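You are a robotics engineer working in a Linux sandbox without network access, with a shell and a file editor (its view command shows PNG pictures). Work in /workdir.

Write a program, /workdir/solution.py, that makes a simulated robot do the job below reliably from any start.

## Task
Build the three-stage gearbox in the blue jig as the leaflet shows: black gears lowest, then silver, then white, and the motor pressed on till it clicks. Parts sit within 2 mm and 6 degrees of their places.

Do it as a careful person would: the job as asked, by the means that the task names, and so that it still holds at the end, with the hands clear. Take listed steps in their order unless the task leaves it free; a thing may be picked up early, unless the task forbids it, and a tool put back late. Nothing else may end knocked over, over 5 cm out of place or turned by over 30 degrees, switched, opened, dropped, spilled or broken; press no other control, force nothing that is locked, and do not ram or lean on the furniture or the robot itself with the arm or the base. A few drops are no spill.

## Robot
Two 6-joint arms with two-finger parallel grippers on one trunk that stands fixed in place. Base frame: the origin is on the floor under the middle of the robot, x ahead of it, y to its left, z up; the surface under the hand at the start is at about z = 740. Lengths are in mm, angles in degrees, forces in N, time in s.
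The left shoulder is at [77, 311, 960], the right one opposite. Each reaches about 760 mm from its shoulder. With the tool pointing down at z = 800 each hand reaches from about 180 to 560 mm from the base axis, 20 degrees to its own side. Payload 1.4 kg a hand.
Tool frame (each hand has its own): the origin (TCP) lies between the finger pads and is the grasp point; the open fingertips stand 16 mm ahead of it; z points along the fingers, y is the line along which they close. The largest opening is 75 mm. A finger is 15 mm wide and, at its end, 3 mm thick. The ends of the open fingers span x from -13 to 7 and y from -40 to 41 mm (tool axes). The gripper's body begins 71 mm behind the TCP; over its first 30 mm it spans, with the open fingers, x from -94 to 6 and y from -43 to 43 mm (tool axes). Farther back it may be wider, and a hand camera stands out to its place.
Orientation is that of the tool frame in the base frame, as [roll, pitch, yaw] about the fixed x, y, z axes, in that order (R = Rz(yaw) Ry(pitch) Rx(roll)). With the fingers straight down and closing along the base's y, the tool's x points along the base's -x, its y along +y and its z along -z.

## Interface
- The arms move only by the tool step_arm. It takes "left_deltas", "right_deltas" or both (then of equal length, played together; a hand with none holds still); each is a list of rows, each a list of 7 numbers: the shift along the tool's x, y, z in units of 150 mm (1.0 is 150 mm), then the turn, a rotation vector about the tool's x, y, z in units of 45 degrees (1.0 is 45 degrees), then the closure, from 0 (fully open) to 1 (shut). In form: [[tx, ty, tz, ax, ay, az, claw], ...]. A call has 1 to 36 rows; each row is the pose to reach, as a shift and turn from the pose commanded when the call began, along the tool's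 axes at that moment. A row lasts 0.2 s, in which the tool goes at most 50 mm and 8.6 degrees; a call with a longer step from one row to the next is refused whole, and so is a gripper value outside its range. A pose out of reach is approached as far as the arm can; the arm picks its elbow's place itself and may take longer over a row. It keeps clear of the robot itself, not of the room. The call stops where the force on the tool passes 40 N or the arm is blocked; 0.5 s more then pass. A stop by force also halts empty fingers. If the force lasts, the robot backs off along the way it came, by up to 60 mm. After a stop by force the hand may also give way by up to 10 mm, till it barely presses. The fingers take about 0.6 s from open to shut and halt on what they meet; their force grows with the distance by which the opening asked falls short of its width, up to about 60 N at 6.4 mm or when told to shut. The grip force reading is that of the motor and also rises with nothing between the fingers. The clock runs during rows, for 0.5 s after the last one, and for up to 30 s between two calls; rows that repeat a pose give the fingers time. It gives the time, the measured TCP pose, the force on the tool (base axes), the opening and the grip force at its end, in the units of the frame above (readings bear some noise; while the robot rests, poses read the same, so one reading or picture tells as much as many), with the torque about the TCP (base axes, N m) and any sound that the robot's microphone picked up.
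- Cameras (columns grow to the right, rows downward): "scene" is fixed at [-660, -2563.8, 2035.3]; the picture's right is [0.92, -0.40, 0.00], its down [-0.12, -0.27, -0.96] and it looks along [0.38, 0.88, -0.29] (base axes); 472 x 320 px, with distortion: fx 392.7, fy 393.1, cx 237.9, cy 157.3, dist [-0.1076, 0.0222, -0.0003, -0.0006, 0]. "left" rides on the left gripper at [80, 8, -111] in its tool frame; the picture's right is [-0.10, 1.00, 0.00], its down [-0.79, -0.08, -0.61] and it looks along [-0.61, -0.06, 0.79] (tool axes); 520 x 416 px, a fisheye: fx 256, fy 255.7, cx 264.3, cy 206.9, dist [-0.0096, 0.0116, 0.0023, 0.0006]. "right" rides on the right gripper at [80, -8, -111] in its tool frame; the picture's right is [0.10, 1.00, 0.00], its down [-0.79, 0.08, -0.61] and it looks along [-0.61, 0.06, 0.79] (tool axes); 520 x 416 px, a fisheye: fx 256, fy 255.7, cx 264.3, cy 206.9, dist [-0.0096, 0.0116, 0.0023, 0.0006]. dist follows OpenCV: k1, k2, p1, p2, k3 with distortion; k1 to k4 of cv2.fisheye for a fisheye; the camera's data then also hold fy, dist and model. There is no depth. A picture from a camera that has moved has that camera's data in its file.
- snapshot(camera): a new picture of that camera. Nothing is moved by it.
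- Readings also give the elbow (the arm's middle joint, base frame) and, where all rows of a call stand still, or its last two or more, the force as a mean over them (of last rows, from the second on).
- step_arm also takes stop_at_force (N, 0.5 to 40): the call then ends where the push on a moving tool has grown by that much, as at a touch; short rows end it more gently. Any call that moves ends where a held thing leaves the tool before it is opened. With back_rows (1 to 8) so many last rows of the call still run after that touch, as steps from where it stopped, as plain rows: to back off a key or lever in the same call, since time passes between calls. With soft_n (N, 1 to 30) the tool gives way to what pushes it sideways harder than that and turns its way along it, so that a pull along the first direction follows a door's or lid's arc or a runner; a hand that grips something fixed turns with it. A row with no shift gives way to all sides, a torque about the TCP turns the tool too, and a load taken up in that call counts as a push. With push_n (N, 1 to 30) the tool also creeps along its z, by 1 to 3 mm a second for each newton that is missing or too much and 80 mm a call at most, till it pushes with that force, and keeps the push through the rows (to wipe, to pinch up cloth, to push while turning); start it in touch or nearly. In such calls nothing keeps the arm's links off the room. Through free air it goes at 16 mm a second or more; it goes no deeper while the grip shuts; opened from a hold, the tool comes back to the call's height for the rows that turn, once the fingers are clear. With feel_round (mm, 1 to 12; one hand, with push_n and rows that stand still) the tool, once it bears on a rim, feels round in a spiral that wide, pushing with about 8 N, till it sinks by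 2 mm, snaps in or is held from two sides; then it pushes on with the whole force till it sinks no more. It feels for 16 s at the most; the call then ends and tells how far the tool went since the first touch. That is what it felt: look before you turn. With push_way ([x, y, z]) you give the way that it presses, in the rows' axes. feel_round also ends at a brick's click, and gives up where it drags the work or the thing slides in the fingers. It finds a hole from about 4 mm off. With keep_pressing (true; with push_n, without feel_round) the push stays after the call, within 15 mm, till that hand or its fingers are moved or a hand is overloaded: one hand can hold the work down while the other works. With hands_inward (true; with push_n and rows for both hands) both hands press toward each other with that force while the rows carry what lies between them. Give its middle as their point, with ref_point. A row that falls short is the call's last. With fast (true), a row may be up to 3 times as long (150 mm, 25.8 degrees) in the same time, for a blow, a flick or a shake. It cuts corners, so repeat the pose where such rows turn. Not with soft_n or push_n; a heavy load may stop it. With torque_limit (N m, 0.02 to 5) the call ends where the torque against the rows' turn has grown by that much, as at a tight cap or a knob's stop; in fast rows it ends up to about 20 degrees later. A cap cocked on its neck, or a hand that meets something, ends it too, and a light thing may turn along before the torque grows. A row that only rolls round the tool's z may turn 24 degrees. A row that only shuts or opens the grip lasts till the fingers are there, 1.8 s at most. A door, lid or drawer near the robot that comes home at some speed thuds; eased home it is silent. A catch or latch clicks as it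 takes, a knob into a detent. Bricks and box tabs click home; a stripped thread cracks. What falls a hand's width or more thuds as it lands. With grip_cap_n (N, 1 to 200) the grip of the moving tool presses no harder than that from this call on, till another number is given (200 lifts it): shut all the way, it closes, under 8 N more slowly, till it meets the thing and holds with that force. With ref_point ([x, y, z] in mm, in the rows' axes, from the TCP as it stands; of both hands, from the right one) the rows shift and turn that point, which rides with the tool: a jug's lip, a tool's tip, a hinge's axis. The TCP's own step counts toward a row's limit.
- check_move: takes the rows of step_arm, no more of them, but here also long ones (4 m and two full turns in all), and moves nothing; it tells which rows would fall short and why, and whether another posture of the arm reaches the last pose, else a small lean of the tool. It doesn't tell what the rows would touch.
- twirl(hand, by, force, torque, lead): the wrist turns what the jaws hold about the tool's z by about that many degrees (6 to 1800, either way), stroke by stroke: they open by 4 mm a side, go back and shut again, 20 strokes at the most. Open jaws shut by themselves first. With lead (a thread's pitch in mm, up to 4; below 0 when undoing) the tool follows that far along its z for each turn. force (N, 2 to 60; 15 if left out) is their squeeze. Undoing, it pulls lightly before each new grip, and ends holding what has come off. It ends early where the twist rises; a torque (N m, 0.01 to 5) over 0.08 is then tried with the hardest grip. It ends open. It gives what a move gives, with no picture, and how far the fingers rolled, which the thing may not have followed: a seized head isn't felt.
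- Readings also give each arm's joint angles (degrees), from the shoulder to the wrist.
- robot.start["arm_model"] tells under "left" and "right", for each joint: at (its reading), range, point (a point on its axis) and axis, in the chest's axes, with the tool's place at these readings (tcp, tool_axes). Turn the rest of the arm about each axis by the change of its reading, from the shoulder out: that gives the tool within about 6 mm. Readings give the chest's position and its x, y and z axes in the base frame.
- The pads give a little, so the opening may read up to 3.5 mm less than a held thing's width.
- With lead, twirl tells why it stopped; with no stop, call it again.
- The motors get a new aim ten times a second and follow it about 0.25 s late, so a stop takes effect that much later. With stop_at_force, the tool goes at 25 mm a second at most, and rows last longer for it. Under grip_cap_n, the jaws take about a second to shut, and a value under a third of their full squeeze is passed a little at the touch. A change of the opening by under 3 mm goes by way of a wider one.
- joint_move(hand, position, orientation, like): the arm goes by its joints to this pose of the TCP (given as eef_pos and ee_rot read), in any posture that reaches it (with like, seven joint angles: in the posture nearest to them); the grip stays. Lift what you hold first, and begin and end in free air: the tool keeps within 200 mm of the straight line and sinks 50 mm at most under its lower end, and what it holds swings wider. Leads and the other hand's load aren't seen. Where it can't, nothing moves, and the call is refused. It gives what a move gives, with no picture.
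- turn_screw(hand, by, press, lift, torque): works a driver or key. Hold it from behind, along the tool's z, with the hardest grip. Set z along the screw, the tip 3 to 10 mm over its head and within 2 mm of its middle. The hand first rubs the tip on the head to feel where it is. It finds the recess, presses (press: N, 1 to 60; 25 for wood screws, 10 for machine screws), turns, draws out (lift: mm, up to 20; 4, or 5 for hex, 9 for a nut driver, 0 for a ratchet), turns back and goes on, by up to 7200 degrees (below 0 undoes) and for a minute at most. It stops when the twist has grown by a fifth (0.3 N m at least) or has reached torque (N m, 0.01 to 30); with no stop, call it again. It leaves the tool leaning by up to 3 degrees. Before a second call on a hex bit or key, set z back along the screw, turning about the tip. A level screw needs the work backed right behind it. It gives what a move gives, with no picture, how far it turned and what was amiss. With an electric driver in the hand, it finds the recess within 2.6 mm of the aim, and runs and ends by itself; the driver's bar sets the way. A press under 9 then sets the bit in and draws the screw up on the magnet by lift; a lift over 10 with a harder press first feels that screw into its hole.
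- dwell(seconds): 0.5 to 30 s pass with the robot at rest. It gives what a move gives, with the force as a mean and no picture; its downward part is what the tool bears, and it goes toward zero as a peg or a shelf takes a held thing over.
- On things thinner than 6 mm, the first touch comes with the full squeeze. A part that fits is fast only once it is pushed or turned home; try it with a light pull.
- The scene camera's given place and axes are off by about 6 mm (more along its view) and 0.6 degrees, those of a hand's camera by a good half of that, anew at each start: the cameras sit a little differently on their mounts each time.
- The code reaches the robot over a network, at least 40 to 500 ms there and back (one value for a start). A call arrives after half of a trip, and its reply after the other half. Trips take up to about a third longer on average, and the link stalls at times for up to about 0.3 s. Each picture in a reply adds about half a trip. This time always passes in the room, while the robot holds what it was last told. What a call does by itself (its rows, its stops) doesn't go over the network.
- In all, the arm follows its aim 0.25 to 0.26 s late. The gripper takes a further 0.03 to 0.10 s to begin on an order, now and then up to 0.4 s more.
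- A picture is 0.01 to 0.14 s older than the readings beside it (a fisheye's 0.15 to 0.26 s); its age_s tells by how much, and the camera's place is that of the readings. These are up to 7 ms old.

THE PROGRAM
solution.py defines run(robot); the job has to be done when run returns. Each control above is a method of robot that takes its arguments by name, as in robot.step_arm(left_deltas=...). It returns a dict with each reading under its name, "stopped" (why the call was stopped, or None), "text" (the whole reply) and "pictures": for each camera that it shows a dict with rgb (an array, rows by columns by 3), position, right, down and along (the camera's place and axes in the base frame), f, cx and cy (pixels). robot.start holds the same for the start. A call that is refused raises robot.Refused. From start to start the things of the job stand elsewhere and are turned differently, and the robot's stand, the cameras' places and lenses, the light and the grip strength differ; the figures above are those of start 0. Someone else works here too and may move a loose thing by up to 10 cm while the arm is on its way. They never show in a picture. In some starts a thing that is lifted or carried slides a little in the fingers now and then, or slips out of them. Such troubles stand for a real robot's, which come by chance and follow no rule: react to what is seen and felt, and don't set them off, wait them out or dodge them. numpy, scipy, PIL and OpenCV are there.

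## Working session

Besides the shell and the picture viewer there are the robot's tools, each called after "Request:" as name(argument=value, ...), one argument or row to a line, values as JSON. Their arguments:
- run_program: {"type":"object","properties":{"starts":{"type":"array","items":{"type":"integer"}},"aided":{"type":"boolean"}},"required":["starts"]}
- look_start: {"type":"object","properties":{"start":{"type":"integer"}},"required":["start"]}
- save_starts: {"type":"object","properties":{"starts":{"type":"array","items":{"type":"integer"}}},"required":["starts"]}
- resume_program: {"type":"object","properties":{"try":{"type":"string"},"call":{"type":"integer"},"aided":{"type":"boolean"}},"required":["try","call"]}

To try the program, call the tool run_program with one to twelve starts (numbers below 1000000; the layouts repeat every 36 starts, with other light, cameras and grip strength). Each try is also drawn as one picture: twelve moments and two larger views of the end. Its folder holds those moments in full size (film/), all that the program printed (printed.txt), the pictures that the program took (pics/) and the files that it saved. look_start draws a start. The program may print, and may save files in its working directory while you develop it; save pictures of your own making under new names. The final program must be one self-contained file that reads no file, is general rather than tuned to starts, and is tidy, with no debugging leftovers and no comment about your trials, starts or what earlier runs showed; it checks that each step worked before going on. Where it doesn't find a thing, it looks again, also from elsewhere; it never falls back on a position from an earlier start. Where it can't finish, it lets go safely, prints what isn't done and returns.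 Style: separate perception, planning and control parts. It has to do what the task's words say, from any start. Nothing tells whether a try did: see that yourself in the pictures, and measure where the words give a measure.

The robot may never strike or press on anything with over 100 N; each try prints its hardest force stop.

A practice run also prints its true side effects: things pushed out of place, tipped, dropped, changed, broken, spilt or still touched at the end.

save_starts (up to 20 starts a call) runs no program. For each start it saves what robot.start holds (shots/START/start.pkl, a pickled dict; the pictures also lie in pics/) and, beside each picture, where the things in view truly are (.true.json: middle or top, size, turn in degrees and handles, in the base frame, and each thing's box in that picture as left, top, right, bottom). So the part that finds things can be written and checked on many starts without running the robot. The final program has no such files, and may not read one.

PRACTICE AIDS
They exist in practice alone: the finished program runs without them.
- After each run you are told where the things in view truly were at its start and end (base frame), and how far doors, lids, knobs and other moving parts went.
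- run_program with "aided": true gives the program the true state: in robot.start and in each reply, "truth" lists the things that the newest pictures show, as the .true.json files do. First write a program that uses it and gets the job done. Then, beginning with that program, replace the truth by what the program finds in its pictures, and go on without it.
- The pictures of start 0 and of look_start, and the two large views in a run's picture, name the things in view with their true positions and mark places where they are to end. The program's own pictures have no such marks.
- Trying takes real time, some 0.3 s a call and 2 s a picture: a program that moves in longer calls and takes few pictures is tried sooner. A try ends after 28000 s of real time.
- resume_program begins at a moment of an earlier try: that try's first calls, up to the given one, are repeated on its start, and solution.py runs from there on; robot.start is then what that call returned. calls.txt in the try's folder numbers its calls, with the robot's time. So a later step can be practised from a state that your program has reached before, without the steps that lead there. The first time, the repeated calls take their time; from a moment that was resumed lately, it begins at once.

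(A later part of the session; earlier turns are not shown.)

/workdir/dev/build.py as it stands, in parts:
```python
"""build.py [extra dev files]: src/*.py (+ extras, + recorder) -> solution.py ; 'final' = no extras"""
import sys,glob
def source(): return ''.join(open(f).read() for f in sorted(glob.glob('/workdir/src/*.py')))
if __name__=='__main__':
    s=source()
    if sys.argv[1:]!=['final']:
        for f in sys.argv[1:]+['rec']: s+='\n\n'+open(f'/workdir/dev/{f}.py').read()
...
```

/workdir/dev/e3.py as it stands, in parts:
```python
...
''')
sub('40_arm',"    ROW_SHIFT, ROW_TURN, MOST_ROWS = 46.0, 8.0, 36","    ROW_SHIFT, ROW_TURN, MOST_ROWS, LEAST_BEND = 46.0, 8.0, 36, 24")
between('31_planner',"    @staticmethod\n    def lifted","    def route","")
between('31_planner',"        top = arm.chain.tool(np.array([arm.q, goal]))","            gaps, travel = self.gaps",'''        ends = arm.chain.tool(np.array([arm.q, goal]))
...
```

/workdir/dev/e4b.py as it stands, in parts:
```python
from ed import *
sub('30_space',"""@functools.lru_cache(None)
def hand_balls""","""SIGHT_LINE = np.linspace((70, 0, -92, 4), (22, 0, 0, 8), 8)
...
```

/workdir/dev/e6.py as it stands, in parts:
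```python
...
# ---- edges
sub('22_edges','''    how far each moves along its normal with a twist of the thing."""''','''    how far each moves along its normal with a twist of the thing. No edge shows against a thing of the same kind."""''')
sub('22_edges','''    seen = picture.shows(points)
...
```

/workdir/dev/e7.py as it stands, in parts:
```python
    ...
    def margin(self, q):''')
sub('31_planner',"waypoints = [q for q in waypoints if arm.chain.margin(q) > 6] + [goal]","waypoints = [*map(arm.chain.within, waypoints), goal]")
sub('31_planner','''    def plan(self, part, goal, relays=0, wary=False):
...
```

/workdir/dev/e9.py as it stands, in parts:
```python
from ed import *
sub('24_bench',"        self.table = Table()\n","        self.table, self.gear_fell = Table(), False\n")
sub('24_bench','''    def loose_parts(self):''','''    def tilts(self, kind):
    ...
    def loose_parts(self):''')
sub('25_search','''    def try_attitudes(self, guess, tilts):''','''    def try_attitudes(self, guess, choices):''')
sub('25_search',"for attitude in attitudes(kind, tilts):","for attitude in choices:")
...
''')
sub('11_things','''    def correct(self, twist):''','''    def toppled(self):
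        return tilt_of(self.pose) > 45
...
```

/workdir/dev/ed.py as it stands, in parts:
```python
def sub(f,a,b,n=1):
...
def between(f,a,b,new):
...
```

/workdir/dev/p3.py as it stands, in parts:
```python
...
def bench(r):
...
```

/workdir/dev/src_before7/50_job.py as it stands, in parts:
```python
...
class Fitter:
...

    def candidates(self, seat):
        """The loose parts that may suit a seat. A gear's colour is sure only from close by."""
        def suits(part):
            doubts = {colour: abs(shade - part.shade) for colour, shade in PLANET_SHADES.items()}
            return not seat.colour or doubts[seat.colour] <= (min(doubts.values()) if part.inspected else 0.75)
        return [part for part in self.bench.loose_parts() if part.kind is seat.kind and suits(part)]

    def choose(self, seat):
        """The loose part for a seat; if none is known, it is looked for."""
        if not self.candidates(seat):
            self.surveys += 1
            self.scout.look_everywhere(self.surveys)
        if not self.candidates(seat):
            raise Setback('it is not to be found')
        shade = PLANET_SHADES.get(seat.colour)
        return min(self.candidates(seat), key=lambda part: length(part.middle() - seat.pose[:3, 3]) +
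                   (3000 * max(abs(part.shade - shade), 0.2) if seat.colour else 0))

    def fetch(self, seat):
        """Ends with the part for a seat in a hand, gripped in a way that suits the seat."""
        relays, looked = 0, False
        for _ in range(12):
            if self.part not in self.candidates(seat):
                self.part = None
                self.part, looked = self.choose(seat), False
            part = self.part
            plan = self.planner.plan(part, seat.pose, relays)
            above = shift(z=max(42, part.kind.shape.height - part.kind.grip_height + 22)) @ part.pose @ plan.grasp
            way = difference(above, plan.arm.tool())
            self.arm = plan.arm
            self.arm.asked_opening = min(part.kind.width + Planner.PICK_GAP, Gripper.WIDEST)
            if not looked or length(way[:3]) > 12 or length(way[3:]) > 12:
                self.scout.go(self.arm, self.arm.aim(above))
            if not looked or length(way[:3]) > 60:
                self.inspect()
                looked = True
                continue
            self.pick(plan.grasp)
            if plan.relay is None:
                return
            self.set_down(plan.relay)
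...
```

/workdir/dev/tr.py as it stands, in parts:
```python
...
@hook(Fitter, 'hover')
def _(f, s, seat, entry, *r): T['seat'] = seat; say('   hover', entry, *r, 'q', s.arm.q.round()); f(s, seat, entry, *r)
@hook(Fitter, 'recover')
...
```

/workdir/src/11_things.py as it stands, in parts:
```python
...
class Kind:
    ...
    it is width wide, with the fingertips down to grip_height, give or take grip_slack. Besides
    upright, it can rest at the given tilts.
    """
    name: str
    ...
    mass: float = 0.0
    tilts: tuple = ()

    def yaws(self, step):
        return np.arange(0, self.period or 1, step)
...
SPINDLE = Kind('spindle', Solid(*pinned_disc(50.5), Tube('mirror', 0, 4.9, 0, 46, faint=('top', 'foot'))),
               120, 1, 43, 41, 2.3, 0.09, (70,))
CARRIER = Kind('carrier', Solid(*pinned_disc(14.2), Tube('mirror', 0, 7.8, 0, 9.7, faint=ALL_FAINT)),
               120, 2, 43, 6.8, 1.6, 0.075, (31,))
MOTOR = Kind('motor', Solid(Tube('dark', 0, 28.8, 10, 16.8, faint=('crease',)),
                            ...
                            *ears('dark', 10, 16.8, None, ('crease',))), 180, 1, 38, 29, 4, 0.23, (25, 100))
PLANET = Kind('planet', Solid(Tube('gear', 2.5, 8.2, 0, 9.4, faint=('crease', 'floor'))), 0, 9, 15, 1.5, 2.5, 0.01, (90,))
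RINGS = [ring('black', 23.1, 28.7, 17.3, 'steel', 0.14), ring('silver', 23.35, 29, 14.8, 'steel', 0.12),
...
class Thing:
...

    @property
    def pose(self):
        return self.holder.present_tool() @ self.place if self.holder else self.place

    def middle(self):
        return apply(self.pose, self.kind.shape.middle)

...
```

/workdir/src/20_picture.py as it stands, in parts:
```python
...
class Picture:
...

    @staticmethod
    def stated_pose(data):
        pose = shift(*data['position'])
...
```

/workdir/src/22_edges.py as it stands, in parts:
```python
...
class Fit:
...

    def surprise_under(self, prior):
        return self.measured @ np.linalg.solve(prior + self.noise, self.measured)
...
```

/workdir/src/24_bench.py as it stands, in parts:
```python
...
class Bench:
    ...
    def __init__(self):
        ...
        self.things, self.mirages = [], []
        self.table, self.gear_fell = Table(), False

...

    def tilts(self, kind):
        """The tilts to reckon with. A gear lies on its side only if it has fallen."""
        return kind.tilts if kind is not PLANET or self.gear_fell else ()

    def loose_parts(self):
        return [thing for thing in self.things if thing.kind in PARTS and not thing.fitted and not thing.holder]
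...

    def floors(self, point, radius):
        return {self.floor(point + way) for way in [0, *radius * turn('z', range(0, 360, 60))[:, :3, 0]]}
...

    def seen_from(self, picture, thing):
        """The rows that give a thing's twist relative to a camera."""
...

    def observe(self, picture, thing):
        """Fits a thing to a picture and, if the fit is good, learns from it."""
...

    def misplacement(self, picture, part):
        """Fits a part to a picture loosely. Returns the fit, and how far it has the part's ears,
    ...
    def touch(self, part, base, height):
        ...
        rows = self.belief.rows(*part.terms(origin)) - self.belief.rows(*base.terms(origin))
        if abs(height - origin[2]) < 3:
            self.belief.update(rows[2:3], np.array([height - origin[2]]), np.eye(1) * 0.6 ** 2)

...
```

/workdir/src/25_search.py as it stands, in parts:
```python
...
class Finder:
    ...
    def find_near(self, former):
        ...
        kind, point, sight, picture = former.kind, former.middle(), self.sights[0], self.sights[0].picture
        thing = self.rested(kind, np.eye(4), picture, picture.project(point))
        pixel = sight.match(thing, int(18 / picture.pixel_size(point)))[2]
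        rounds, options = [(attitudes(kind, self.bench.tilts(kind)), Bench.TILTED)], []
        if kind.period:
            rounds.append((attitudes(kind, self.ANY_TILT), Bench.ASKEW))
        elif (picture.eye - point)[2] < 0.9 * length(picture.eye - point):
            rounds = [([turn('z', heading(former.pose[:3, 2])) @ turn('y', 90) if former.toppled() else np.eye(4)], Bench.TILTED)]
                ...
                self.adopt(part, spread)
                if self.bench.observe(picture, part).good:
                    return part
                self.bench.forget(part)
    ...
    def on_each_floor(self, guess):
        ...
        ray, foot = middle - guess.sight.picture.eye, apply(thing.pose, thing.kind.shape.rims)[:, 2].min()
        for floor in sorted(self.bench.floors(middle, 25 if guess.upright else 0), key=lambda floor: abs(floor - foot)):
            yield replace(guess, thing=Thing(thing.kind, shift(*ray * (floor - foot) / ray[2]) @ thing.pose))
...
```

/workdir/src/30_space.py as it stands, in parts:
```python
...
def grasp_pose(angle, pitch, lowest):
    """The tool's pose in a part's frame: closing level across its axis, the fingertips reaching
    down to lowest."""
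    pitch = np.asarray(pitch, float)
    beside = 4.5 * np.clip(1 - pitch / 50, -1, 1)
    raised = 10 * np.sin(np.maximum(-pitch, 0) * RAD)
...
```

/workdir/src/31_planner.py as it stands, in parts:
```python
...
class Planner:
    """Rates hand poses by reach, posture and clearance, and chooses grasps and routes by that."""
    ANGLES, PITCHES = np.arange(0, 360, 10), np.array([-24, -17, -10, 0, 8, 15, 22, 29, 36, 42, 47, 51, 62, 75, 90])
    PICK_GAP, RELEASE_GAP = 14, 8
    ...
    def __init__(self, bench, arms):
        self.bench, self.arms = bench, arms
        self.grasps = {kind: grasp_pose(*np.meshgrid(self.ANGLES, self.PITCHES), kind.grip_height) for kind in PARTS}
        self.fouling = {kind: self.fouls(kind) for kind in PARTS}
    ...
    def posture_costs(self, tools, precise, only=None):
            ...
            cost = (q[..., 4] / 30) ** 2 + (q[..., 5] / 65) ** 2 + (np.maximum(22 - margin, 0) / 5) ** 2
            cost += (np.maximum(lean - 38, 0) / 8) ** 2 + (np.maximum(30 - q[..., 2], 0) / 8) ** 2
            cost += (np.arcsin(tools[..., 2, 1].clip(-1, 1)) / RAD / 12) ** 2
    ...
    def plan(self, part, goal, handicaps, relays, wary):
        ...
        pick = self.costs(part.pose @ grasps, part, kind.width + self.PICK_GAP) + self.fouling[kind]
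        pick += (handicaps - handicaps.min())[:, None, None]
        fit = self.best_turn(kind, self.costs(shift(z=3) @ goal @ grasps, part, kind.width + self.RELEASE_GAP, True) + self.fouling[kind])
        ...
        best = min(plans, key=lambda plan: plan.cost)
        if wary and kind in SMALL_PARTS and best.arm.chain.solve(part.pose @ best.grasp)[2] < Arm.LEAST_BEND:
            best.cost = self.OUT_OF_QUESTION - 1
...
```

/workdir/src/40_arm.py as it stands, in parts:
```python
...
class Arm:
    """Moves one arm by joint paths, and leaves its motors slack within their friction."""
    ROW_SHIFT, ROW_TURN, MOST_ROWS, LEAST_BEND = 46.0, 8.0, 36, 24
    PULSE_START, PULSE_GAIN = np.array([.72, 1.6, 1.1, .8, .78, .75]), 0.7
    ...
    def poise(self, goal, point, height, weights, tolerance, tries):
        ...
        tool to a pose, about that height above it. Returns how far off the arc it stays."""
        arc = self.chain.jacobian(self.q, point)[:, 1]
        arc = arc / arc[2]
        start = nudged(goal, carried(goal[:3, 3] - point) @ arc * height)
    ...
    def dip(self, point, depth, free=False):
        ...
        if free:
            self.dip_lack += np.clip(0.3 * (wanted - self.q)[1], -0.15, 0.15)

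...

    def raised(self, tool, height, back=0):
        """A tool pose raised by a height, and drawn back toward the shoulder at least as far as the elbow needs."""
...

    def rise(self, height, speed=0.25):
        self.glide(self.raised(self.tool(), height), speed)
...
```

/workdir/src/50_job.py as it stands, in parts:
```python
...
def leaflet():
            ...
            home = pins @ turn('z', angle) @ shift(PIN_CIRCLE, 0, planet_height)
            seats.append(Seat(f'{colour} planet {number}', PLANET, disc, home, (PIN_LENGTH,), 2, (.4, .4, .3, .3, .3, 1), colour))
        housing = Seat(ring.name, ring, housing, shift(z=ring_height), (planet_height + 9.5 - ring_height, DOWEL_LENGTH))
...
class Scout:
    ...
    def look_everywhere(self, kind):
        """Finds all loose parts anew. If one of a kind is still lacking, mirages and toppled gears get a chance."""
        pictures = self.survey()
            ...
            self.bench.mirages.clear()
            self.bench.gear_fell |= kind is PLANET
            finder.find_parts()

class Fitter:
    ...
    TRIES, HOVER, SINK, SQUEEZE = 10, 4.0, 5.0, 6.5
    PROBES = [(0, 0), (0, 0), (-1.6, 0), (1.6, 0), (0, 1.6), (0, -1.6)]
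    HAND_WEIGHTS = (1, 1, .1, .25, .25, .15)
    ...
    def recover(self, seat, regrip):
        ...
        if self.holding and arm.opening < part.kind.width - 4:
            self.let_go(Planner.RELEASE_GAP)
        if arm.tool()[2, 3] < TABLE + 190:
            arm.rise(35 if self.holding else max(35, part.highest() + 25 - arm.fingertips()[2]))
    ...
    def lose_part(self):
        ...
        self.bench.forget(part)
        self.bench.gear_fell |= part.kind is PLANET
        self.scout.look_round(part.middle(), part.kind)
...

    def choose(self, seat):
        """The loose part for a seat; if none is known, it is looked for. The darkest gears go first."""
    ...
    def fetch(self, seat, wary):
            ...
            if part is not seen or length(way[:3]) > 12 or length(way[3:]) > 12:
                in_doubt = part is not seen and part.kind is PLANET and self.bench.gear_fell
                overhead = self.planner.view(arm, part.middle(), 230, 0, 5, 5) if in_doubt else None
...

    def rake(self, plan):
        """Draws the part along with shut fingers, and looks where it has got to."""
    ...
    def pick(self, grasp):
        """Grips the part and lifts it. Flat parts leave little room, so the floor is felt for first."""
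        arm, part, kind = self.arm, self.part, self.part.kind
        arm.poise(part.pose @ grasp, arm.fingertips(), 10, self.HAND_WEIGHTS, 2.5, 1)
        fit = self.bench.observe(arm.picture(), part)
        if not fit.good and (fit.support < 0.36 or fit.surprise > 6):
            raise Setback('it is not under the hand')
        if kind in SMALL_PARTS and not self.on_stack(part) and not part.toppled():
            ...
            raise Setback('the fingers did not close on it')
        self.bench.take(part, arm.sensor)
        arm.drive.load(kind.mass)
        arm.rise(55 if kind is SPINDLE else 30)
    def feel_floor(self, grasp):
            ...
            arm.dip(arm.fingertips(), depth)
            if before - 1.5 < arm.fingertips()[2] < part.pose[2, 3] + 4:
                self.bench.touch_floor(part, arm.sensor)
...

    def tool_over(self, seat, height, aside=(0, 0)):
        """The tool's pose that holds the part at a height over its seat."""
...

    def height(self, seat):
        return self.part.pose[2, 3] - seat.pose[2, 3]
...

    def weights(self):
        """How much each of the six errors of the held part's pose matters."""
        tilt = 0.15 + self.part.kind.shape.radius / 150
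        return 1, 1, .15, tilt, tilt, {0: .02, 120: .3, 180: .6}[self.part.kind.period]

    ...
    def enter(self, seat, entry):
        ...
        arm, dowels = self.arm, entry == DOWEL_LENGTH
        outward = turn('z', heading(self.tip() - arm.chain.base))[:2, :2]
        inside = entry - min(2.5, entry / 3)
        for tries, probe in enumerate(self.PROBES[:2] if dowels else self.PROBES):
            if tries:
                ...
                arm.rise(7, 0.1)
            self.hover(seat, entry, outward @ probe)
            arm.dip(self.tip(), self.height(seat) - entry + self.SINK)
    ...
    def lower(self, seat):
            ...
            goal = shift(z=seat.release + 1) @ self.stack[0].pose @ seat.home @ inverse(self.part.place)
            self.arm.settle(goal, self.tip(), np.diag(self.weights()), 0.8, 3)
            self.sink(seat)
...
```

```bash
cd /workdir/dev; cat ed.py; rm -rf src_before11; cp -r ../src src_before11; cat > e11.py <<'E'
from ed import *
# --- fallen kinds and rare tilts
sub('11_things', """    upright, it can rest at the given tilts.
""", """    upright, it can rest at the given tilts, and after a fall at some more.
""")
sub('11_things', """    tilts: tuple = ()
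""", """    tilts: tuple = ()
    fallen_tilts: tuple = ()
""")
sub('11_things', "120, 1, 43, 41, 2.3, 0.09, (70,))", "120, 1, 43, 41, 2.3, 0.09, (70,), (141, 180))")
sub('11_things', "120, 2, 43, 6.8, 1.6, 0.075, (31,))", "120, 2, 43, 6.8, 1.6, 0.075, (31,), (141, 180))")
sub('11_things', "0, 9, 15, 1.5, 2.5, 0.01, (90,))", "0, 9, 15, 1.5, 2.5, 0.01, (), (90,))")
sub('24_bench', "self.table, self.gear_fell = Table(), False", "self.table, self.fallen = Table(), set()")
between('24_bench', "    def tilts(self, kind):", "    def loose_parts", '''    def tilts(self, kind):
        """The tilts to reckon with: the rare ones only for a kind of which a part may have fallen."""
        return kind.tilts + kind.fallen_tilts * (kind in self.fallen)

''')
sub('50_job', "mirages and toppled gears get a chance", "mirages and fallen parts get a chance")
sub('50_job', "self.bench.gear_fell |= kind is PLANET\n            finder", "self.bench.fallen.add(kind)\n            finder")
sub('50_job', "self.bench.gear_fell |= part.kind is PLANET", "self.bench.fallen |= {PLANET} & {part.kind}")
sub('50_job', "part.kind is PLANET and self.bench.gear_fell", "part.kind is PLANET and PLANET in self.bench.fallen")
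# --- floors
between('24_bench', "    def floors(self, point, radius):", "    def seen_from", '''    def floors(self, part):
        """The heights of the flat surfaces under a part."""
        reach = 0.6 * min(part.kind.shape.radius, 25)
        return {self.floor(part.middle() + way) for way in [0, *reach * turn('z', range(0, 360, 60))[:, :3, 0]]}

    def footing(self, part, spread):
        """The spread of a resting part's pose, widened where there is a step in the floor under it."""
        return np.maximum(spread, np.ptp([*self.floors(part)]) * np.array([0, 0, .6, .3, .3, 0]))

''')
sub('25_search', "        for floor in sorted(self.bench.floors(middle, 25 if guess.upright else 0), key=lambda floor: abs(floor - foot)):",
"        floors = self.bench.floors(thing) if guess.upright else [self.bench.floor(middle)]\n        for floor in sorted(floors, key=lambda floor: abs(floor - foot)):")
sub('24_bench', """        if abs(height - origin[2]) < 3:
            self.belief.update(rows[2:3], np.array([height - origin[2]]), np.eye(1) * 0.6 ** 2)""",
"""        if abs(height - origin[2]) < 7:
            self.belief.update(rows[2:3], np.clip([height - origin[2]], -3, 3), np.eye(1) * 0.6 ** 2)""")
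sub('40_arm', "self.dip_lack += np.clip(0.3 * (wanted - self.q)[1], -0.15, 0.15)",
    "self.dip_lack = np.clip(self.dip_lack + np.clip(0.3 * (wanted - self.q)[1], -0.15, 0.15), -0.1, 0.6)")
# --- faint fits
sub('22_edges', """    def surprise_under(self, prior):""", '''    @property
    def fair(self):
        """Good, or faint but just where expected, as a dark thing is in a shadow."""
        return self.good or self.support > 0.35 and self.surprise < 6

    def surprise_under(self, prior):''')
between('24_bench', "    def observe(self, picture, thing):", "    def misplacement", '''    def observe(self, picture, thing, lenient=False):
        """Fits a thing to a picture and, if the fit is good enough, learns from it."""
        fit = self.fit(picture, thing)
        if fit.good or lenient and fit.fair:
            self.learn(picture, thing, fit)
        return fit

''')
sub('25_search', """                if self.bench.observe(picture, part).good:
                    return part""", """                dark = kind in (RINGS[0], MOTOR)
                fit = self.bench.observe(picture, part, dark)
                if fit.fair if dark else fit.good:
                    return part""")
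sub('50_job', """        fit = self.bench.observe(arm.picture(), part)
        if not fit.good and (fit.support < 0.36 or fit.surprise > 6):
""", """        if not self.bench.observe(arm.picture(), part, lenient=True).fair:
""")
# --- reach
between('40_arm', "    def raised(self, tool, height, back=0):", "    def rise(", '''    def within_reach(self, tool, bend, back=0):
        """A tool pose, drawn back toward the shoulder at least as far as keeps a bend in the elbow."""
        outward = turn('z', heading(tool[:3, 3] - self.chain.base))[:2, 0]
        poses = shift(*-np.outer(outward, back + np.arange(150))) @ tool
        bends = self.chain.solve(inverse(self.sensor.foot()) @ poses)[:, 2]
        return poses[np.argmax(bends >= min(bend, bends.max()))]

    def raised(self, tool, height, back=0):
        return self.within_reach(shift(z=height) @ tool, self.EASY_BEND, back)

''')
sub('40_arm', "ROW_SHIFT, ROW_TURN, MOST_ROWS, LEAST_BEND = 46.0, 8.0, 36, 24", "ROW_SHIFT, ROW_TURN, MOST_ROWS = 46.0, 8.0, 36\n    LEAST_BEND, EASY_BEND = 16, 24")
sub('40_arm', "        arc = self.chain.jacobian(self.q, point)[:, 1]\n", "        goal, arc = self.within_reach(goal, self.LEAST_BEND), self.chain.jacobian(self.q, point)[:, 1]\n")
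sub('31_planner', "< Arm.LEAST_BEND", "< Arm.EASY_BEND")
sub('31_planner', "(np.maximum(30 - q[..., 2], 0) / 8) ** 2", "(np.maximum(34 - q[..., 2], 0) / 4) ** 2")
sub('31_planner', "42, 47, 51, 62", "42, 47, 50, 53, 62")
sub('30_space', '''    down to lowest."""''', '''    down to lowest. At the flattest pitch that the table allows they stay short, for more reach."""''')
sub('30_space', "beside = 4.5 * np.clip(1 - pitch / 50, -1, 1)", "beside = np.interp(pitch, (0, 50, 53, 62, 90), (4.5, 0, 3, -1, -3.6))")
sub('50_job', "if before - 1.5 < arm.fingertips()[2] < part.pose[2, 3] + 4:", "if before - 1.5 < arm.fingertips()[2] and -8 < arm.fingertips()[2] - part.pose[2, 3] < 4:")
# --- planets
sub('50_job', "(PIN_LENGTH,), 2, (.4,", "(PIN_LENGTH,), 3.5, (.4,")
sub('50_job', """        self.let_go(Planner.RELEASE_GAP)
        arm.rise(part.kind.shape.height - part.kind.grip_height + 22)""", """        self.let_go(min(Planner.RELEASE_GAP, 0.4 * part.kind.width))
        arm.rise(part.kind.shape.height - part.kind.grip_height + 22)""")
E
python3 e11.py; grep -n "def shift" -A12 ../src/00_head.py
```

```text
def sub(f,a,b,n=1):
    f=f'/workdir/{f}.py' if '/' in f else f'/workdir/src/{f}.py'; s=open(f).read(); assert s.count(a)>=1,(f,a); open(f,'w').write(s.replace(a,b) if n==0 else s.replace(a,b,n))
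def between(f,a,b,new):
    f=f'/workdir/{f}.py' if '/' in f else f'/workdir/src/{f}.py'; s=open(f).read(); i=s.index(a); j=s.index(b,i+1) if b else len(s); open(f,'w').write(s[:i]+new+s[j:])
29:def shift(x=0.0, y=0.0, z=0.0):
30-    """Pose(s) that only translate."""
31-    offset = np.stack(np.broadcast_arrays(x, y, z), -1)
32-    pose = np.zeros(offset.shape[:-1] + (4, 4)) + np.eye(4)
33-    pose[..., :3, 3] = offset
34-    return pose
35-
36-
37-def turn(axis, degrees):
38-    """Pose(s) that only rotate, about 'x', 'y' or 'z'."""
39-    angle = np.asarray(degrees, float) * RAD
40-    i, j = {'x': (1, 2), 'y': (2, 0), 'z': (0, 1)}[axis]
41-    pose = np.zeros(angle.shape + (4, 4)) + np.eye(4)
```

```bash
cd /workdir/dev; cat > e12.py <<'E'
from ed import *
sub('50_job', "self.arm.settle(goal, self.tip(), np.diag(self.weights()), 0.8, 3)", "self.arm.settle(goal, self.tip(), np.diag(self.weights(upward=0.3)), 0.8, 3)")
sub('50_job', "    def weights(self):", "    def weights(self, upward=0.15):")
sub('50_job', "return 1, 1, .15, tilt, tilt,", "return 1, 1, upward, tilt, tilt,")
# --- surveys
between('50_job', "    def choose(self, seat):", "    def rake(self, plan):", '''    def candidates(self, seat):
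        """The loose parts that may be for a seat, the likeliest first. The darkest gears go first."""
        return sorted(filter(seat.suits, self.bench.loose_parts()), key=lambda part: (
            not self.on_stack(part), seat.mismatch(part) > 0.3, part.shade * bool(seat.colour) - 0.25 * (part is self.part)))

    def fetch(self, seat, wary):
        """Ends with the part for a seat in a hand, gripped in a way that suits the seat.
        The arm that has had a look at it is favoured, more so with each look."""
        relays, seen, handicaps, rounds = 0, None, self.handicaps.copy(), self.scout.rounds
        for _ in range(20):
            if not self.candidates(seat) and self.scout.rounds < rounds + 2:
                self.part = None
                self.scout.look_everywhere(seat.kind)
            if not self.candidates(seat):
                raise Setback('it is not to be found')
            part = self.part = self.candidates(seat)[0]
            plan = self.planner.plan(part, shift(z=seat.release) @ seat.pose, handicaps, relays, wary)
            arm = self.arm = plan.arm
            above = shift(z=max(42, part.kind.shape.height - part.kind.grip_height + 22)) @ part.pose @ plan.grasp
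            way = difference(above, arm.tool())
            arm.asked_opening = min(part.kind.width + Planner.PICK_GAP, Gripper.WIDEST)
            if part is not seen or length(way[:3]) > 12 or length(way[3:]) > 12:
                in_doubt = part is not seen and part.kind is PLANET and PLANET in self.bench.fallen
                overhead = self.planner.view(arm, part.middle(), 230, 0, 5, 5) if in_doubt else None
                self.scout.go(arm, arm.aim(above) if overhead is None else overhead)
            if part is not seen or length(way[:3]) > 60:
                again, seen = part.inspected, self.inspect()
                handicaps = handicaps * again + (2 + 10 * again) * np.array([other is not arm for other in self.scout.arms])
            elif plan.stroke is not None:
                self.rake(plan)
                wary = False
            else:
                self.pick(plan.grasp)
                if plan.relay is None:
                    return
                self.set_down(plan.relay)
                relays, seen, handicaps = relays + 1, None, np.zeros(2)
        raise Setback('it could not be taken')

    def inspect(self):
        """Finds the part anew from close by, and returns it. If it has gone, it is looked for nearby."""
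        part, picture = self.part, self.arm.picture()
        if self.on_stack(part):
            self.bench.loosen(part, Bench.LOOSE)
            if self.bench.observe(picture, part).good or part.inspected:
                return part
        self.bench.forget(part)
        self.part = Finder(self.bench, [picture]).find_near(part)
        if self.part:
            self.part.inspected = not (part.kind is PLANET and self.part.toppled())
        else:
            self.bench.mirages.append(part)
            self.scout.look_round(part.middle(), part.kind)
        return self.part

''')
# --- failed grasps
sub('50_job', """        arm, part, kind = self.arm, self.part, self.part.kind
        arm.poise(part.pose @ grasp, arm.fingertips(), 10,""", """        arm, part, kind = self.arm, self.part, self.part.kind
        self.planner.failed.append(part.pose @ grasp)
        arm.poise(part.pose @ grasp, arm.fingertips(), 10,""")
sub('50_job', """        self.bench.take(part, arm.sensor)
""", """        self.planner.failed.pop()
        self.bench.take(part, arm.sensor)
""")
sub('31_planner', "        self.bench, self.arms = bench, arms\n", "        self.bench, self.arms, self.failed = bench, arms, []\n")
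sub('31_planner', '''    @staticmethod
    def best_turn''', '''    def discredit(self, tools):
        """The cost of tool poses for being like grasps that have failed."""
        return sum(4 * (length((tools - failed)[..., :3, 3]) < 20) * np.exp(-(length((tools - failed)[..., :3, 0]) / 0.3) ** 2)
                   for failed in self.failed)

    @staticmethod
    def best_turn''')
sub('31_planner', "        pick += (handicaps - handicaps.min())[:, None, None]", "        pick += (handicaps - handicaps.min())[:, None, None] + self.discredit(part.pose @ grasps)")
# --- yaw probes
sub('50_job', "PROBES = [(0, 0), (0, 0), (-1.6, 0), (1.6, 0), (0, 1.6), (0, -1.6)]",
    "PROBES = [(0, 0, 0), (0, 0, 0), (-1.6, 0, 0), (1.6, 0, 0), (0, 1.6, 0), (0, -1.6, 0), (0, 0, 3), (0, 0, -3)]")
between('50_job', "    def tool_over(self", "    def height(", '''    def tool_over(self, seat, height, aside=np.eye(4)):
        """The tool's pose that holds the part at a height over its seat, and a little aside in the seat's frame."""
        return shift(z=height) @ seat.pose @ aside @ inverse(self.part.place)

''')
sub('50_job', """        outward = turn('z', heading(self.tip() - arm.chain.base))[:2, :2]
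""", """        outward = turn('z', heading(self.tip() - arm.chain.base) - heading(seat.pose[:3, 0]))[:2, :2]
""")
sub('50_job', "        for tries, probe in enumerate(self.PROBES[:2] if dowels else self.PROBES):",
    "        for tries, (*offset, yaw) in enumerate(self.PROBES[:2 if dowels else 8 if seat.kind is MOTOR else 6]):")
sub('50_job', "self.hover(seat, entry, outward @ probe)", "self.hover(seat, entry, shift(*outward @ offset) @ turn('z', yaw))")
sub('dev/tr', "say('   hover', entry, *r, 'q'", "say('   hover', entry, r[0][:2, 3].round(1), round(heading(r[0][:3, 0])), 'q'")
E
python3 e12.py; python3 build.py tr; python3 lint.py | grep -v unused; cat i1.py | head -30; python3 p3.py
```

```text
2601 lines
once: ['run']
attrs: {'stop', 'Refused'}
long: [1948]
from lib import *
import copy
def scene(run,start=None):
    """yields (bench, picture, note) for each noted picture with the things known at that time"""
    st,log,notes=load(run,start); st0=load_start(start) if start else st
    for n in notes:
        if not isinstance(n,dict) or 'known' not in n: continue
        def make(n=n):
            b=Bench(); a=Arm(FakeStart(st0),n['arm'],b.belief); s=a.sensor; s.values=n['values'].copy(); b.belief.reset(s,np.diag((Sensor.SPREAD*.03)**2))
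            p=mkpic(log[n['call']][2]['pictures'][n['arm']],s,n['play'],n['opening']); s.q,s.play=p.q,p.play; p.truth=log[n['call']][2].get('truth'); p.call=n['call']
            b.table.widen([[200,-700],[900,-700],[900,700],[200,700]])
            for k,T,held,fitted in n['known']:
                t=b.add(Thing(KINDS[k],inverse(s.present_tool())@T if held else T,s if held else None,fitted=fitted),[.3]*6 if fitted or KINDS[k] not in PARTS else Bench.UPRIGHT)
            return b,p
        yield n,make
if __name__=='__main__':
    ims=[]
    for run in sys.argv[1:]:
        for n,make in scene(run):
            if n['tag']!='inspect' or not n['things']: continue
            b,p=make(); kind=KINDS[n['things'][0][0]]; f=Finder(b,[p]); at=n['things'][0][1][:3,3]
            found=sorted(f.find([kind]),key=lambda t:length(t.middle()-at))
            if not found: print(run,p.call,'none'); continue
            t=found[0]; g=f.adopted[t]; s=''
            keep=t.place
            for r,pl in [(r,r.thing.place) for r in g.rivals][:0]:
                t.place=pl; b.belief.reset(t,np.diag((Bench.UPRIGHT if r.upright else Bench.TILTED)**2)); fit=b.fit(p,t); s+=' [%.0f/%.0f %.0f>%.0f d%.2f s%.2f n%d]'%(tilt_of(r.thing.place),heading(r.thing.place[:3,0]),r.gain,heading(fit.pose[:3,0]),r.density,fit.support,fit.count)
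            f.sharpen(t); u=min([u for u in p.truth if KN.get(u['name']) is kind],key=lambda u:length(t.middle()-u['centre']))
            print(run,p.call,kind.name,'true yaw %.0f tilt %.0f'%(u['yaw'],u['tilt']),'-> %.0f %.0f'%(heading(t.pose[:3,0]),tilt_of(t.pose)),s)
            ims.append(draw(p,[t],3 if kind.shape.radius<20 else 1.875,50 if kind.shape.radius<20 else 80,text=f'{run} {p.call}'))
1 4s 
0 4s 
2 4s 
5 6s pl:r60/107^ pl:r60/108^
3 2s 
7 3s 
4 5s 
10 5s 
14 4s pl:r53/22*
16 5s 
17 4s co:l98/100^
18 5s pl:r50/22*
20 5s 
22 4s 
```

```bash
cd /workdir/dev; cat > p4.py <<'E'
from i1 import *
run='031_start77'
for n,make in scene(run):
    if n['tag']=='inspect' and n['call']>420 and n['call']<500:
        b,p=make(); st=load(run)[0]; arms=[Arm(FakeStart(st),k,b.belief) for k in('right','left')]; arms[0].sensor=p.sensor; P=Planner(b,arms)
        print(n['call'],[ (u['name'][:2],u['centre'][:2]) for u in p.truth if 'planet gear' in u['name'] and u['centre'][0]>700])
        t=b.add(Thing(PLANET,n['things'][0][1]),[1]*6)
        for o in b.loose_parts():
            if o is not t and length(o.middle()-t.middle())<12: b.forget(o)
        pl=P.plan(t,b.things[0].pose@shift(z=80),np.zeros(2),0,False); tool=t.pose@pl.grasp
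        print(t.pose[:3,3],'pitch %.0f cost %.0f'%(180-tilt_of(tool),pl.cost),pl.stroke is not None,'q',p.sensor.solve(tool).round(0), 'floor q',p.sensor.solve(shift(z=-1.5)@tool).round(0)[2])
E
python3 p4.py; python3 - <<'E'
import pickle,numpy as np
L=pickle.load(open('/workdir/dev/benches.pkl','rb'))['011_start5']
print([(k,T[:2,3].round()) for k,T,s in L[0] if T[0,3]>700])
E
```

```text
425 [('si', [775.0, -329.0]), ('wh', [768.0, -391.0])]
[ 769.47 -324.89  740.  ] pitch 53 cost 61 False q [-3. 80. 25. 19. -5. -2.] floor q 25.0
459 [('si', [776.0, -329.0]), ('wh', [768.0, -391.0])]
[ 777.24 -329.12  740.05] pitch 53 cost 89 False q [-4. 86. 13. 25. -5. -2.] floor q 13.0
476 [('si', [776.0, -329.0]), ('wh', [768.0, -391.0])]
[ 776.49 -326.85  740.04] pitch 53 cost 84 False q [-4. 85. 15. 24. -5. -2.] floor q 15.0
493 [('si', [776.0, -329.0]), ('wh', [768.0, -391.0])]
[ 776.11 -327.35  740.03] pitch 53 cost 82 False q [-4. 85. 16. 23. -5. -2.] floor q 16.0
[('leaflet', array([836., -45.])), ('planet', array([ 770., -394.])), ('planet', array([ 778., -327.]))]
```

```bash
cd /workdir/dev; python3 - <<'E'
from ed import *
sub('40_arm', "LEAST_BEND, EASY_BEND = 16, 24", "LEAST_BEND, EASY_BEND = 14, 24")
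E
grep -n "SURVEY\|GONE\|PRINT" ../runs/031_start89/trace.txt | head -14 | cut -c1-150; grep -n "GONE" ../runs/031_start83/trace.txt | cut -c1-150; cat r10.py | head -40
```

```text
15:  96  PRINT The cover is tried again: it is not under the hand.
87: 197   GONE spindle [673.22 317.58 769.5 ] TRUE ou [634.0, 348.0] z732 yaw -46 tilt 141
90: 209   GONE spindle [637.91 348.39 754.69] TRUE ou [634.0, 348.0] z732 yaw -46 tilt 141
91: 209  SURVEY
93: 260   GONE spindle [647.75 335.47 754.69] TRUE ou [634.0, 348.0] z732 yaw -46 tilt 141
94: 260  SURVEY
97: 302  PRINT The spindle is tried again: it could not be taken.
106: 319  PRINT The spindle has not gone home.
107: 319  SURVEY
108: 358  PRINT The spindle is tried again: it is not to be found.
110: 358  SURVEY
111: 397  PRINT The spindle is tried again: it is not to be found.
113: 397  SURVEY
114: 438  PRINT The spindle is tried again: it is not to be found.
208: 335   GONE black ring [ 295.81 -255.88  751.4 ] TRUE bl [291.0, -255.0] z740 yaw 146 tilt 0
212: 386   GONE black ring [ 267.42 -254.43  751.4 ] TRUE bl [291.0, -255.0] z740 yaw 146 tilt 0
from r9 import *
cv2.setNumThreads(1)
res=[]
for run,p,u,d,ang in views():
    b=Bench(); b.gear_fell=True; b.table.widen([[200,-700],[900,-700],[900,700],[200,700]]); b.belief.reset(p.sensor,np.diag((Sensor.SPREAD*.03)**2)); p.sensor.belief=b.belief
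    c=np.array(u['centre'],float); f=Finder(b,[p]); S=[]; o=f.sharpen
    def sh(g,s): r=o(g,s); S.append((g.upright,r[0],g.gain)); return r
    f.sharpen=sh; t=f.find_near(Thing(PLANET,shift(*c[:2],740))); ly=45<u['tilt']<135
    if t: b.forget(t)
    g=[g for g in Finder(b,[p]).find([PLANET]) if length(g.thing.middle()-c)<14]
    res.append((ly,t is not None and t.toppled()==ly,len(g),bool(g) and g[0].thing.toppled()==ly,max([s[1] for s in S if s[0]]+[0]),max([s[1] for s in S if not s[0]]+[0]),t.shade if t else 0,'bsw'.index(u['name'][0]),d))
    if not g and len(res)%3==0: print(run,p.call,u["name"][0],u["tilt"],round(d),round(ang))
R=np.array(res,float)
for ly in(0,1): print(ly,R[R[:,0]==ly,1:6].mean(0),np.percentile((R[:,4]-R[:,5])[R[:,0]==ly],[0,10,50,90,100]),[np.percentile(R[(R[:,0]==ly)&(R[:,7]==c),6],[0,100]) for c in range(3)])
```

```bash
cd /workdir/dev; python3 - <<'E'
from ed import *
sub('25_search', "            rounds.append((attitudes(kind, self.ANY_TILT), Bench.ASKEW))\n",
 "            rounds += [(attitudes(kind, tilts), Bench.ASKEW) for tilts in (self.ANY_TILT, kind.fallen_tilts) if tilts]\n")
E
cat > i4.py <<'E'
"""replay all inspections with find_near: i4.py RUN..."""
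from i1 import *
cv2.setNumThreads(1)
KN = {'gear cover': COVER, 'ball bearing': BEARING, 'output spindle': SPINDLE, 'planet carrier': CARRIER, 'geared motor': MOTOR, **{k.name + ' gear': k for k in RINGS}}
def go(run):
    out=[]
    for n,make in scene(run):
        if n['tag']!='inspect': continue
        b,p=make(); tip=p.tool[:3,3]
        t=min(b.loose_parts(),key=lambda t:length((t.middle()-tip)[:2]),default=None)
        if t is None or t.kind in SMALL_PARTS: continue
        b.forget(t); r=Finder(b,[p]).find_near(t)
        us=[u for u in p.truth or [] if KN.get(u['name']) is t.kind]
        if not us:
            if not r: out.append('%d %s none'%(n['call'],t.kind.name))
            continue
        u=min(us,key=lambda u:length(t.middle()-u['centre']))
        if not r: out.append('%d %s NONE d%.0f t%.0f'%(n['call'],t.kind.name,length(t.middle()-u['centre']),u['tilt']))
        elif u['tilt']>5 or abs(tilt_of(r.pose)-u['tilt'])>5 or length((r.middle()-u['centre'])[:2])>5: out.append('%d %s t%.0f/%.0f d%.0f'%(n['call'],t.kind.name,tilt_of(r.pose),u['tilt'],length((r.middle()-u['centre'])[:2])))
    print(run,'; '.join(out),flush=True)
if __name__=='__main__':
    from multiprocessing import Pool
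    with Pool(2) as P: P.map(go,sys.argv[1:],1)
E
time python3 i4.py $(ls ../runs | grep '^031')
```

```text
031_start74 670 motor t23/22 d3
031_start73 76 cover t1/0 d6; 365 carrier t0/0 d6; 652 motor t0/0 d6
031_start77 
031_start88 78 cover t14/15 d5
031_start83 112 cover t0/0 d5
031_start89 76 cover t61/62 d3; 90 cover t61/62 d4; 103 cover t61/62 d3; 115 cover t16/17 d2; 193 spindle NONE d50 t141; 199 spindle NONE d15 t141; 249 spindle NONE d23 t141; 478 spindle NONE d19 t141; 568 spindle none; 744 spindle NONE d26 t141
031_start90 
031_start94 301 carrier t28/31 d3
real	1m31.323s
user	2m43.205s
sys	0m1.097s
```

```bash
cd /workdir/dev; cat > i5.py <<'E'
from i1 import *
ims=[]
for n,make in scene('031_start89'):
    if n['call'] not in (199,249,478,744): continue
    b,p=make(); tip=p.tool[:3,3]; t=min(b.loose_parts(),key=lambda t:length((t.middle()-tip)[:2])); b.forget(t); f=Finder(b,[p]); s=f.sights[0]
    u=[u for u in p.truth if 'spindle' in u['name']][0]; c=np.array(u['centre'])
    for tl in ((70,),(141,180)):
        g=f.try_attitudes(Guess(f.rested(SPINDLE,np.eye(4),p,p.project(c)),s),attitudes(SPINDLE,tl))
        o=[f.sharpen(r,Bench.ASKEW) for r in g.rivals if not r.upright]; k=max(o,key=lambda o:o[0])
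        print(n['call'],tl,'dens %.2f gain %.0f'%(g.density,g.gain),round(tilt_of(g.thing.pose)),[round(x[0],2) for x in o],k[1].middle(),c)
    ims.append(draw(p,[k[1]],2.5,70,text=str(n['call'])))
cv2.imwrite('/workdir/view/a.png',np.hstack(ims))
E
python3 i5.py
```

```text
199 (70,) dens 0.09 gain 131 76 [np.float64(0.0), np.float64(0.0), np.float64(0.0), np.float64(0.0)] [659.55 353.06 748.83] [634. 348. 769.]
199 (141, 180) dens 0.44 gain 872 140 [np.float64(0.48), np.float64(0.0), np.float64(0.0), np.float64(0.32)] [645.98 353.66 764.32] [634. 348. 769.]
249 (70,) dens 0.10 gain 369 54 [np.float64(0.26), np.float64(0.31), np.float64(0.2), np.float64(0.25)] [656.08 328.21 768.3 ] [634. 348. 769.]
249 (141, 180) dens 1.02 gain 2277 141 [np.float64(0.72), np.float64(0.28), np.float64(0.72), np.float64(0.0)] [636.71 349.59 771.2 ] [634. 348. 769.]
478 (70,) dens 0.09 gain 142 75 [np.float64(0.29), np.float64(0.32), np.float64(0.0), np.float64(0.0)] [649.96 346.02 748.4 ] [634. 348. 769.]
478 (141, 180) dens 0.44 gain 953 138 [np.float64(0.0), np.float64(0.0), np.float64(0.0), np.float64(0.0)] [647.51 356.27 761.68] [634. 348. 769.]
744 (70,) dens -0.40 gain -1197 73 [np.float64(0.0), np.float64(0.0), np.float64(0.23), np.float64(0.18)] [638.11 375.17 762.01] [634. 348. 769.]
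744 (141, 180) dens 0.29 gain 741 167 [np.float64(0.32), np.float64(0.25), np.float64(0.0), np.float64(0.24)] [631.53 353.94 774.7 ] [634. 348. 769.]
```

View /workdir/view/a.png

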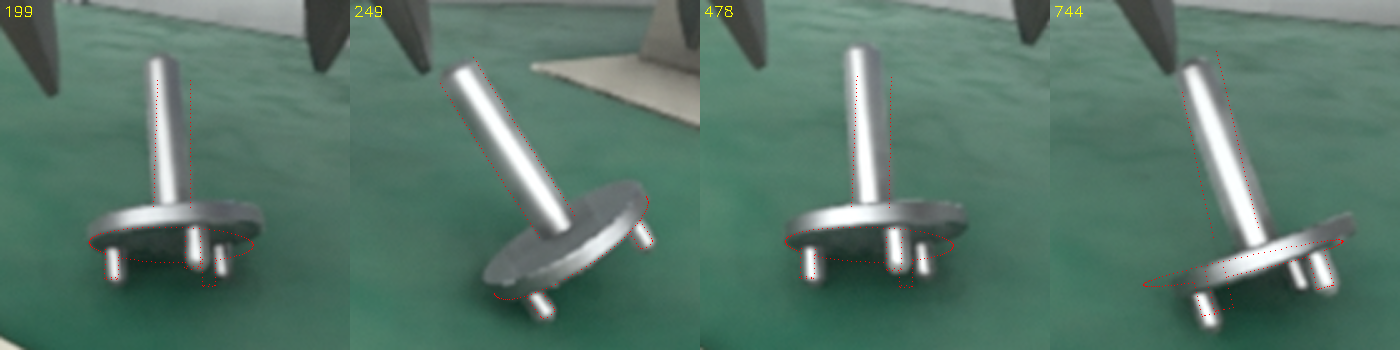

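```bash
cd /workdir/dev; sed -i 's/(141, 180))/(-141, 180))/' ../src/11_things.py; sed -i 's/(141,180)/(-141,180)/' i5.py; python3 i5.py | grep 141 | sed 's/np.float64//g'; python3 i4.py 031_start89; cat > i6.py <<'E'
from i1 import *
ps=[]
for n,make in scene('031_start89'):
    if 209<n['call']<250 and n['tag']=='pictures': b,p=make(); ps.append(p)
print(len(ps))
for t in b.loose_parts(): b.forget(t)
b.fallen|={SPINDLE,CARRIER}
for g in Finder(b,ps).find_parts():
    if g.thing.kind.period==120: print(g.thing.kind.name,g.thing.middle(),round(tilt_of(g.thing.pose)),g.density)
E
python3 i6.py
```

```text
199 (-141, 180) dens 0.81 gain 1443 139 [(0.45), (0.0), (0.0), (0.0)] [649.94 356.37 761.88] [634. 348. 769.]
249 (-141, 180) dens 0.96 gain 2760 141 [(0.0), (0.71), (0.29), (0.0)] [636.89 349.44 771.08] [634. 348. 769.]
478 (-141, 180) dens 0.81 gain 1595 137 [(0.43), (0.54), (0.25), (0.0)] [637.25 356.99 770.39] [634. 348. 769.]
744 (-141, 180) dens 0.89 gain 1736 139 [(0.0), (0.3), (0.0), (0.25)] [641.46 354.96 771.53] [634. 348. 769.]
031_start89 76 cover t61/62 d3; 90 cover t61/62 d4; 103 cover t61/62 d3; 115 cover t16/17 d2; 193 spindle NONE d50 t141; 199 spindle NONE d15 t141; 249 spindle NONE d23 t141; 301 spindle none; 478 spindle NONE d19 t141; 568 spindle none; 744 spindle NONE d26 t141
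12
carrier [470.56 426.09 757.35] 0 2.859685305264903
carrier [366.92 436.16 751.35] 0 2.342955558163746
spindle [ 243.34 -201.57  769.5 ] 0 1.730522758094215
```

```bash
cd /workdir/dev; python3 - <<'E'
from ed import *
sub('25_search', """        thing = self.rested(kind, np.eye(4), picture, picture.project(point))
        pixel = sight.match(thing, int(18 / picture.pixel_size(point)))[2]
""", """        things = [self.rested(kind, np.eye(4), picture, picture.project(point))] + [former] * int(former.toppled())
        pixel = max((sight.match(thing, int(18 / picture.pixel_size(point))) for thing in things), key=lambda match: match[0])[2]
""")
E
cat > i7.py <<'E'
from i1 import *
for n,make in scene('031_start89'):
    if n['call'] not in (199,249,478,744): continue
    b,p=make(); tip=p.tool[:3,3]; t=min(b.loose_parts(),key=lambda t:length((t.middle()-tip)[:2])); b.forget(t); b.fallen.add(SPINDLE)
    g=[g for g in Finder(b,[p]).find([SPINDLE])]
    if not g: print(n['call'],'not found'); continue
    t=g[0].thing; b.forget(t); r=Finder(b,[p]).find_near(t); print(n['call'],t.middle(),round(tilt_of(t.pose)),r and (r.middle(),round(tilt_of(r.pose))))
    if r:
        st=load('031_start89')[0]; arms=[Arm(FakeStart(st),k,b.belief) for k in('right','left')]; P=Planner(b,arms)
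        pl=P.plan(r,b.things[0].pose@shift(z=16),np.zeros(2),0,False); print('   cost %.0f'%pl.cost,pl.stroke,pl.relay is not None,(r.pose@pl.grasp)[:3,3],180-tilt_of(r.pose@pl.grasp))
E
python3 i7.py
```

```text
199 [766.45 401.79 754.69] 70 None
249 [736.42 300.21 769.68] 141 None
478 [769.09 412.6  754.69] 70 None
744 [732.78 355.42 769.68] 141 None
```

```bash
cd /workdir/dev; sed -i 's/b.fallen.add(SPINDLE)/b.fallen.add(SPINDLE); b.table=Table()/' i7.py; python3 i7.py; sed -n 40,142p ../src/23_colours.py
```

```text
199 not found
249 [651.33 334.45 769.68] 141 (array([636.19, 350.09, 772.14]), 141)
   cost 100 [32.64 30.98  0.  ] False [639.49 358.63 814.02] 39.00000000000003
478 [651.32 340.01 769.68] 141 None
744 not found
        red, green, blue = cv2.split(np.float32(picture.rgb[1::3, 1::3]))
        self.mat = seen & (away < min(650, 2.5 * (picture.eye[2] - TABLE))) & (green > 1.4 * red) & (green > 1.1 * blue)
        if self.mat.sum() > 300:
            picture.sensor.mat_colour = np.median(picture.rgb[1::3, 1::3][self.mat], 0)
        red, green, blue = cv2.split(picture.rgb * np.float32(MAT_COLOUR / picture.sensor.mat_colour))
        level = (red + green + blue) / 3
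        colours = np.log(level + .08), (green - red) / (level + .12), (blue - green) / (level + .12)
        fits = {material: self.fit(colours, material) for material in COLOURS}
        fits.update({material: np.max([fits[look] for look in looks], 0) for material, looks in LOOKS.items()})
        self.explained = np.maximum(fits['mat'], np.max(list(fits.values()), 0) - self.MOST_GAIN)
        self.fits = {material: np.float16(fit) for material, fit in fits.items()}
        self.levels, self.blueness = np.float16(colours[0]), np.float16(colours[2])
        self.open = self.enlarged(seen & (away < self.FARTHEST), self.size)

    @staticmethod
    def enlarged(mask, size):
        return cv2.resize(np.uint8(mask), size[::-1], interpolation=cv2.INTER_NEAREST) > 0

    @staticmethod
    def fit(colours, material):
        """The log likelihood of each pixel's colour, with heavy tails."""
        usual, spread = np.float32(COLOURS[material])
        distance = sum(((colour - mean) / sigma) ** 2 for colour, mean, sigma in zip(colours, usual, spread))
        return -3.5 * np.log1p(distance / 4) - np.log(spread).sum()

    def mat_points(self):
        """Points on the table where large stretches of mat are seen."""
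        solid = cv2.erode(np.uint8(self.mat), np.ones((2, 2)))
        _, labels, stats, _ = cv2.connectedComponentsWithStats(solid)
        return self.ground[self.mat & (solid > 0) & (stats[labels, cv2.CC_STAT_AREA] > 300)][:, :2]

    def keep_within(self, table):
        """Leaves out what lies beyond the table."""
        self.open &= self.enlarged(table.margin(self.ground) > 3, self.size)

    def render(self, thing, margin=0):
        """The window of the picture round a thing, and a mask in it for each of its materials."""
        shape = thing.kind.shape
        pixels = self.picture.project(apply(thing.pose, shape.rims))
        low, high = (np.clip(end, 0, self.size[::-1]).astype(int) for end in (pixels.min(0) - margin, pixels.max(0) + margin + 2))
        window = slice(low[1], high[1]), slice(low[0], high[0])
        step = int(np.sqrt(np.prod(high - low) / 6000)) + 1
        rays = np.float32(self.rays[window][step // 2::step, step // 2::step])
        if not rays.size:
            return window, {}
        distance, piece = self.picture.cast(thing, rays.reshape(-1, 3))
        materials = np.array([p.material for p in shape.pieces])
        masks = {m: (np.isfinite(distance) & (materials == m)[piece]).reshape(rays.shape[:2]) for m in set(materials)}
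        return window, {m: np.float32(self.enlarged(mask, (high - low)[::-1])) for m, mask in masks.items()}

    def explain(self, thing):
        """Takes a thing as known."""
        window, masks = self.render(thing, 4)
        for material, mask in masks.items():
            near = cv2.dilate(mask, np.ones((7, 7))) > 0
            if thing.kind in PARTS or thing.kind is LEAFLET:
                self.open[window] &= ~near
            self.explained[window][near] = np.maximum(self.explained[window], self.fits[material][window])[near]

    def gain(self, material, window=np.s_[:, :]):
        """How much better a material fits each pixel than what is known."""
        return np.maximum(self.fits[material][window] - self.explained[window], -self.MOST_GAIN) * self.open[window]

    def match(self, thing, slack):
        """The best gain of a thing's shape within slack pixels of where it is, the number of
        pixels that it covers, and the pixel of its middle there. Its blurred border counts little."""
        middle = self.picture.project(thing.middle())
        if length(thing.middle() - self.picture.eye) > self.FARTHEST + 50:
            return 0.0, 0.0, middle
        window, masks = self.render(thing)
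        if not masks or not self.open[window].any():
            return 0.0, 0.0, middle
        core = cv2.blur(sum(masks.values()), (3, 3), borderType=cv2.BORDER_CONSTANT) ** 4
        masks = {material: mask * core for material, mask in masks.items()}
        wider = tuple(slice(max(w.start - slack, 0), min(w.stop + slack, n)) for w, n in zip(window, self.size))
        scores = sum(cv2.matchTemplate(self.gain(m, wider), mask, cv2.TM_CCORR) for m, mask in masks.items())
        row, column = np.unravel_index(scores.argmax(), scores.shape)
        moved = (wider[1].start + column - window[1].start, wider[0].start + row - window[0].start)
        return scores.max(), (sum(masks.values()) * self.open[window]).sum(), middle + moved

    def shades(self, thing):
        """The shade of each of a thing's pixels. Below zero it is the log brightness of a dark pixel. Above, it
        grows as the thing is yellower, overexposed, and brighter than the floor, which lies in the same light."""
        window, masks = self.render(thing, int(12 / self.picture.pixel_size(thing.middle())))
        inside = sum(masks.values(), np.zeros_like(self.open[window])) > 0
        floor = np.array([self.fits[material][window] for material in FLOORS])
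        around = ~inside & (floor.max(0) > 2)
        inside &= self.open[window]
        if not inside.any():
            return []
        usual = np.array([COLOURS[material][0][0] for material in FLOORS])[floor.argmax(0)]
        light = np.median((self.levels[window] - usual)[around]) if around.any() else 0
        levels, blueness = self.levels[window][inside], np.median(self.blueness[window][inside])
        glare = np.mean(self.picture.rgb[window][inside].max(1) > 245)
        whiteness = levels - np.clip(light, -0.7, 0.2) - 6 * np.clip(blueness, -0.1, 0.04) + 0.6 * np.sqrt(glare)
        return np.where(levels < -0.25, levels, np.maximum(whiteness, 0))

    def blobs(self, materials):
        """The unexplained patches of some materials: their middles, areas and spans, in pixels."""
        better = np.max([self.gain(material) for material in materials], 0) > 1
        solid = cv2.morphologyEx(np.uint8(better), cv2.MORPH_OPEN, np.ones((3, 3)))
        _, _, stats, middles = cv2.connectedComponentsWithStats(cv2.dilate(solid, np.ones((3, 3))))
        return zip(middles[1:], stats[1:, cv2.CC_STAT_AREA], stats[1:, 2:4].max(1))
```

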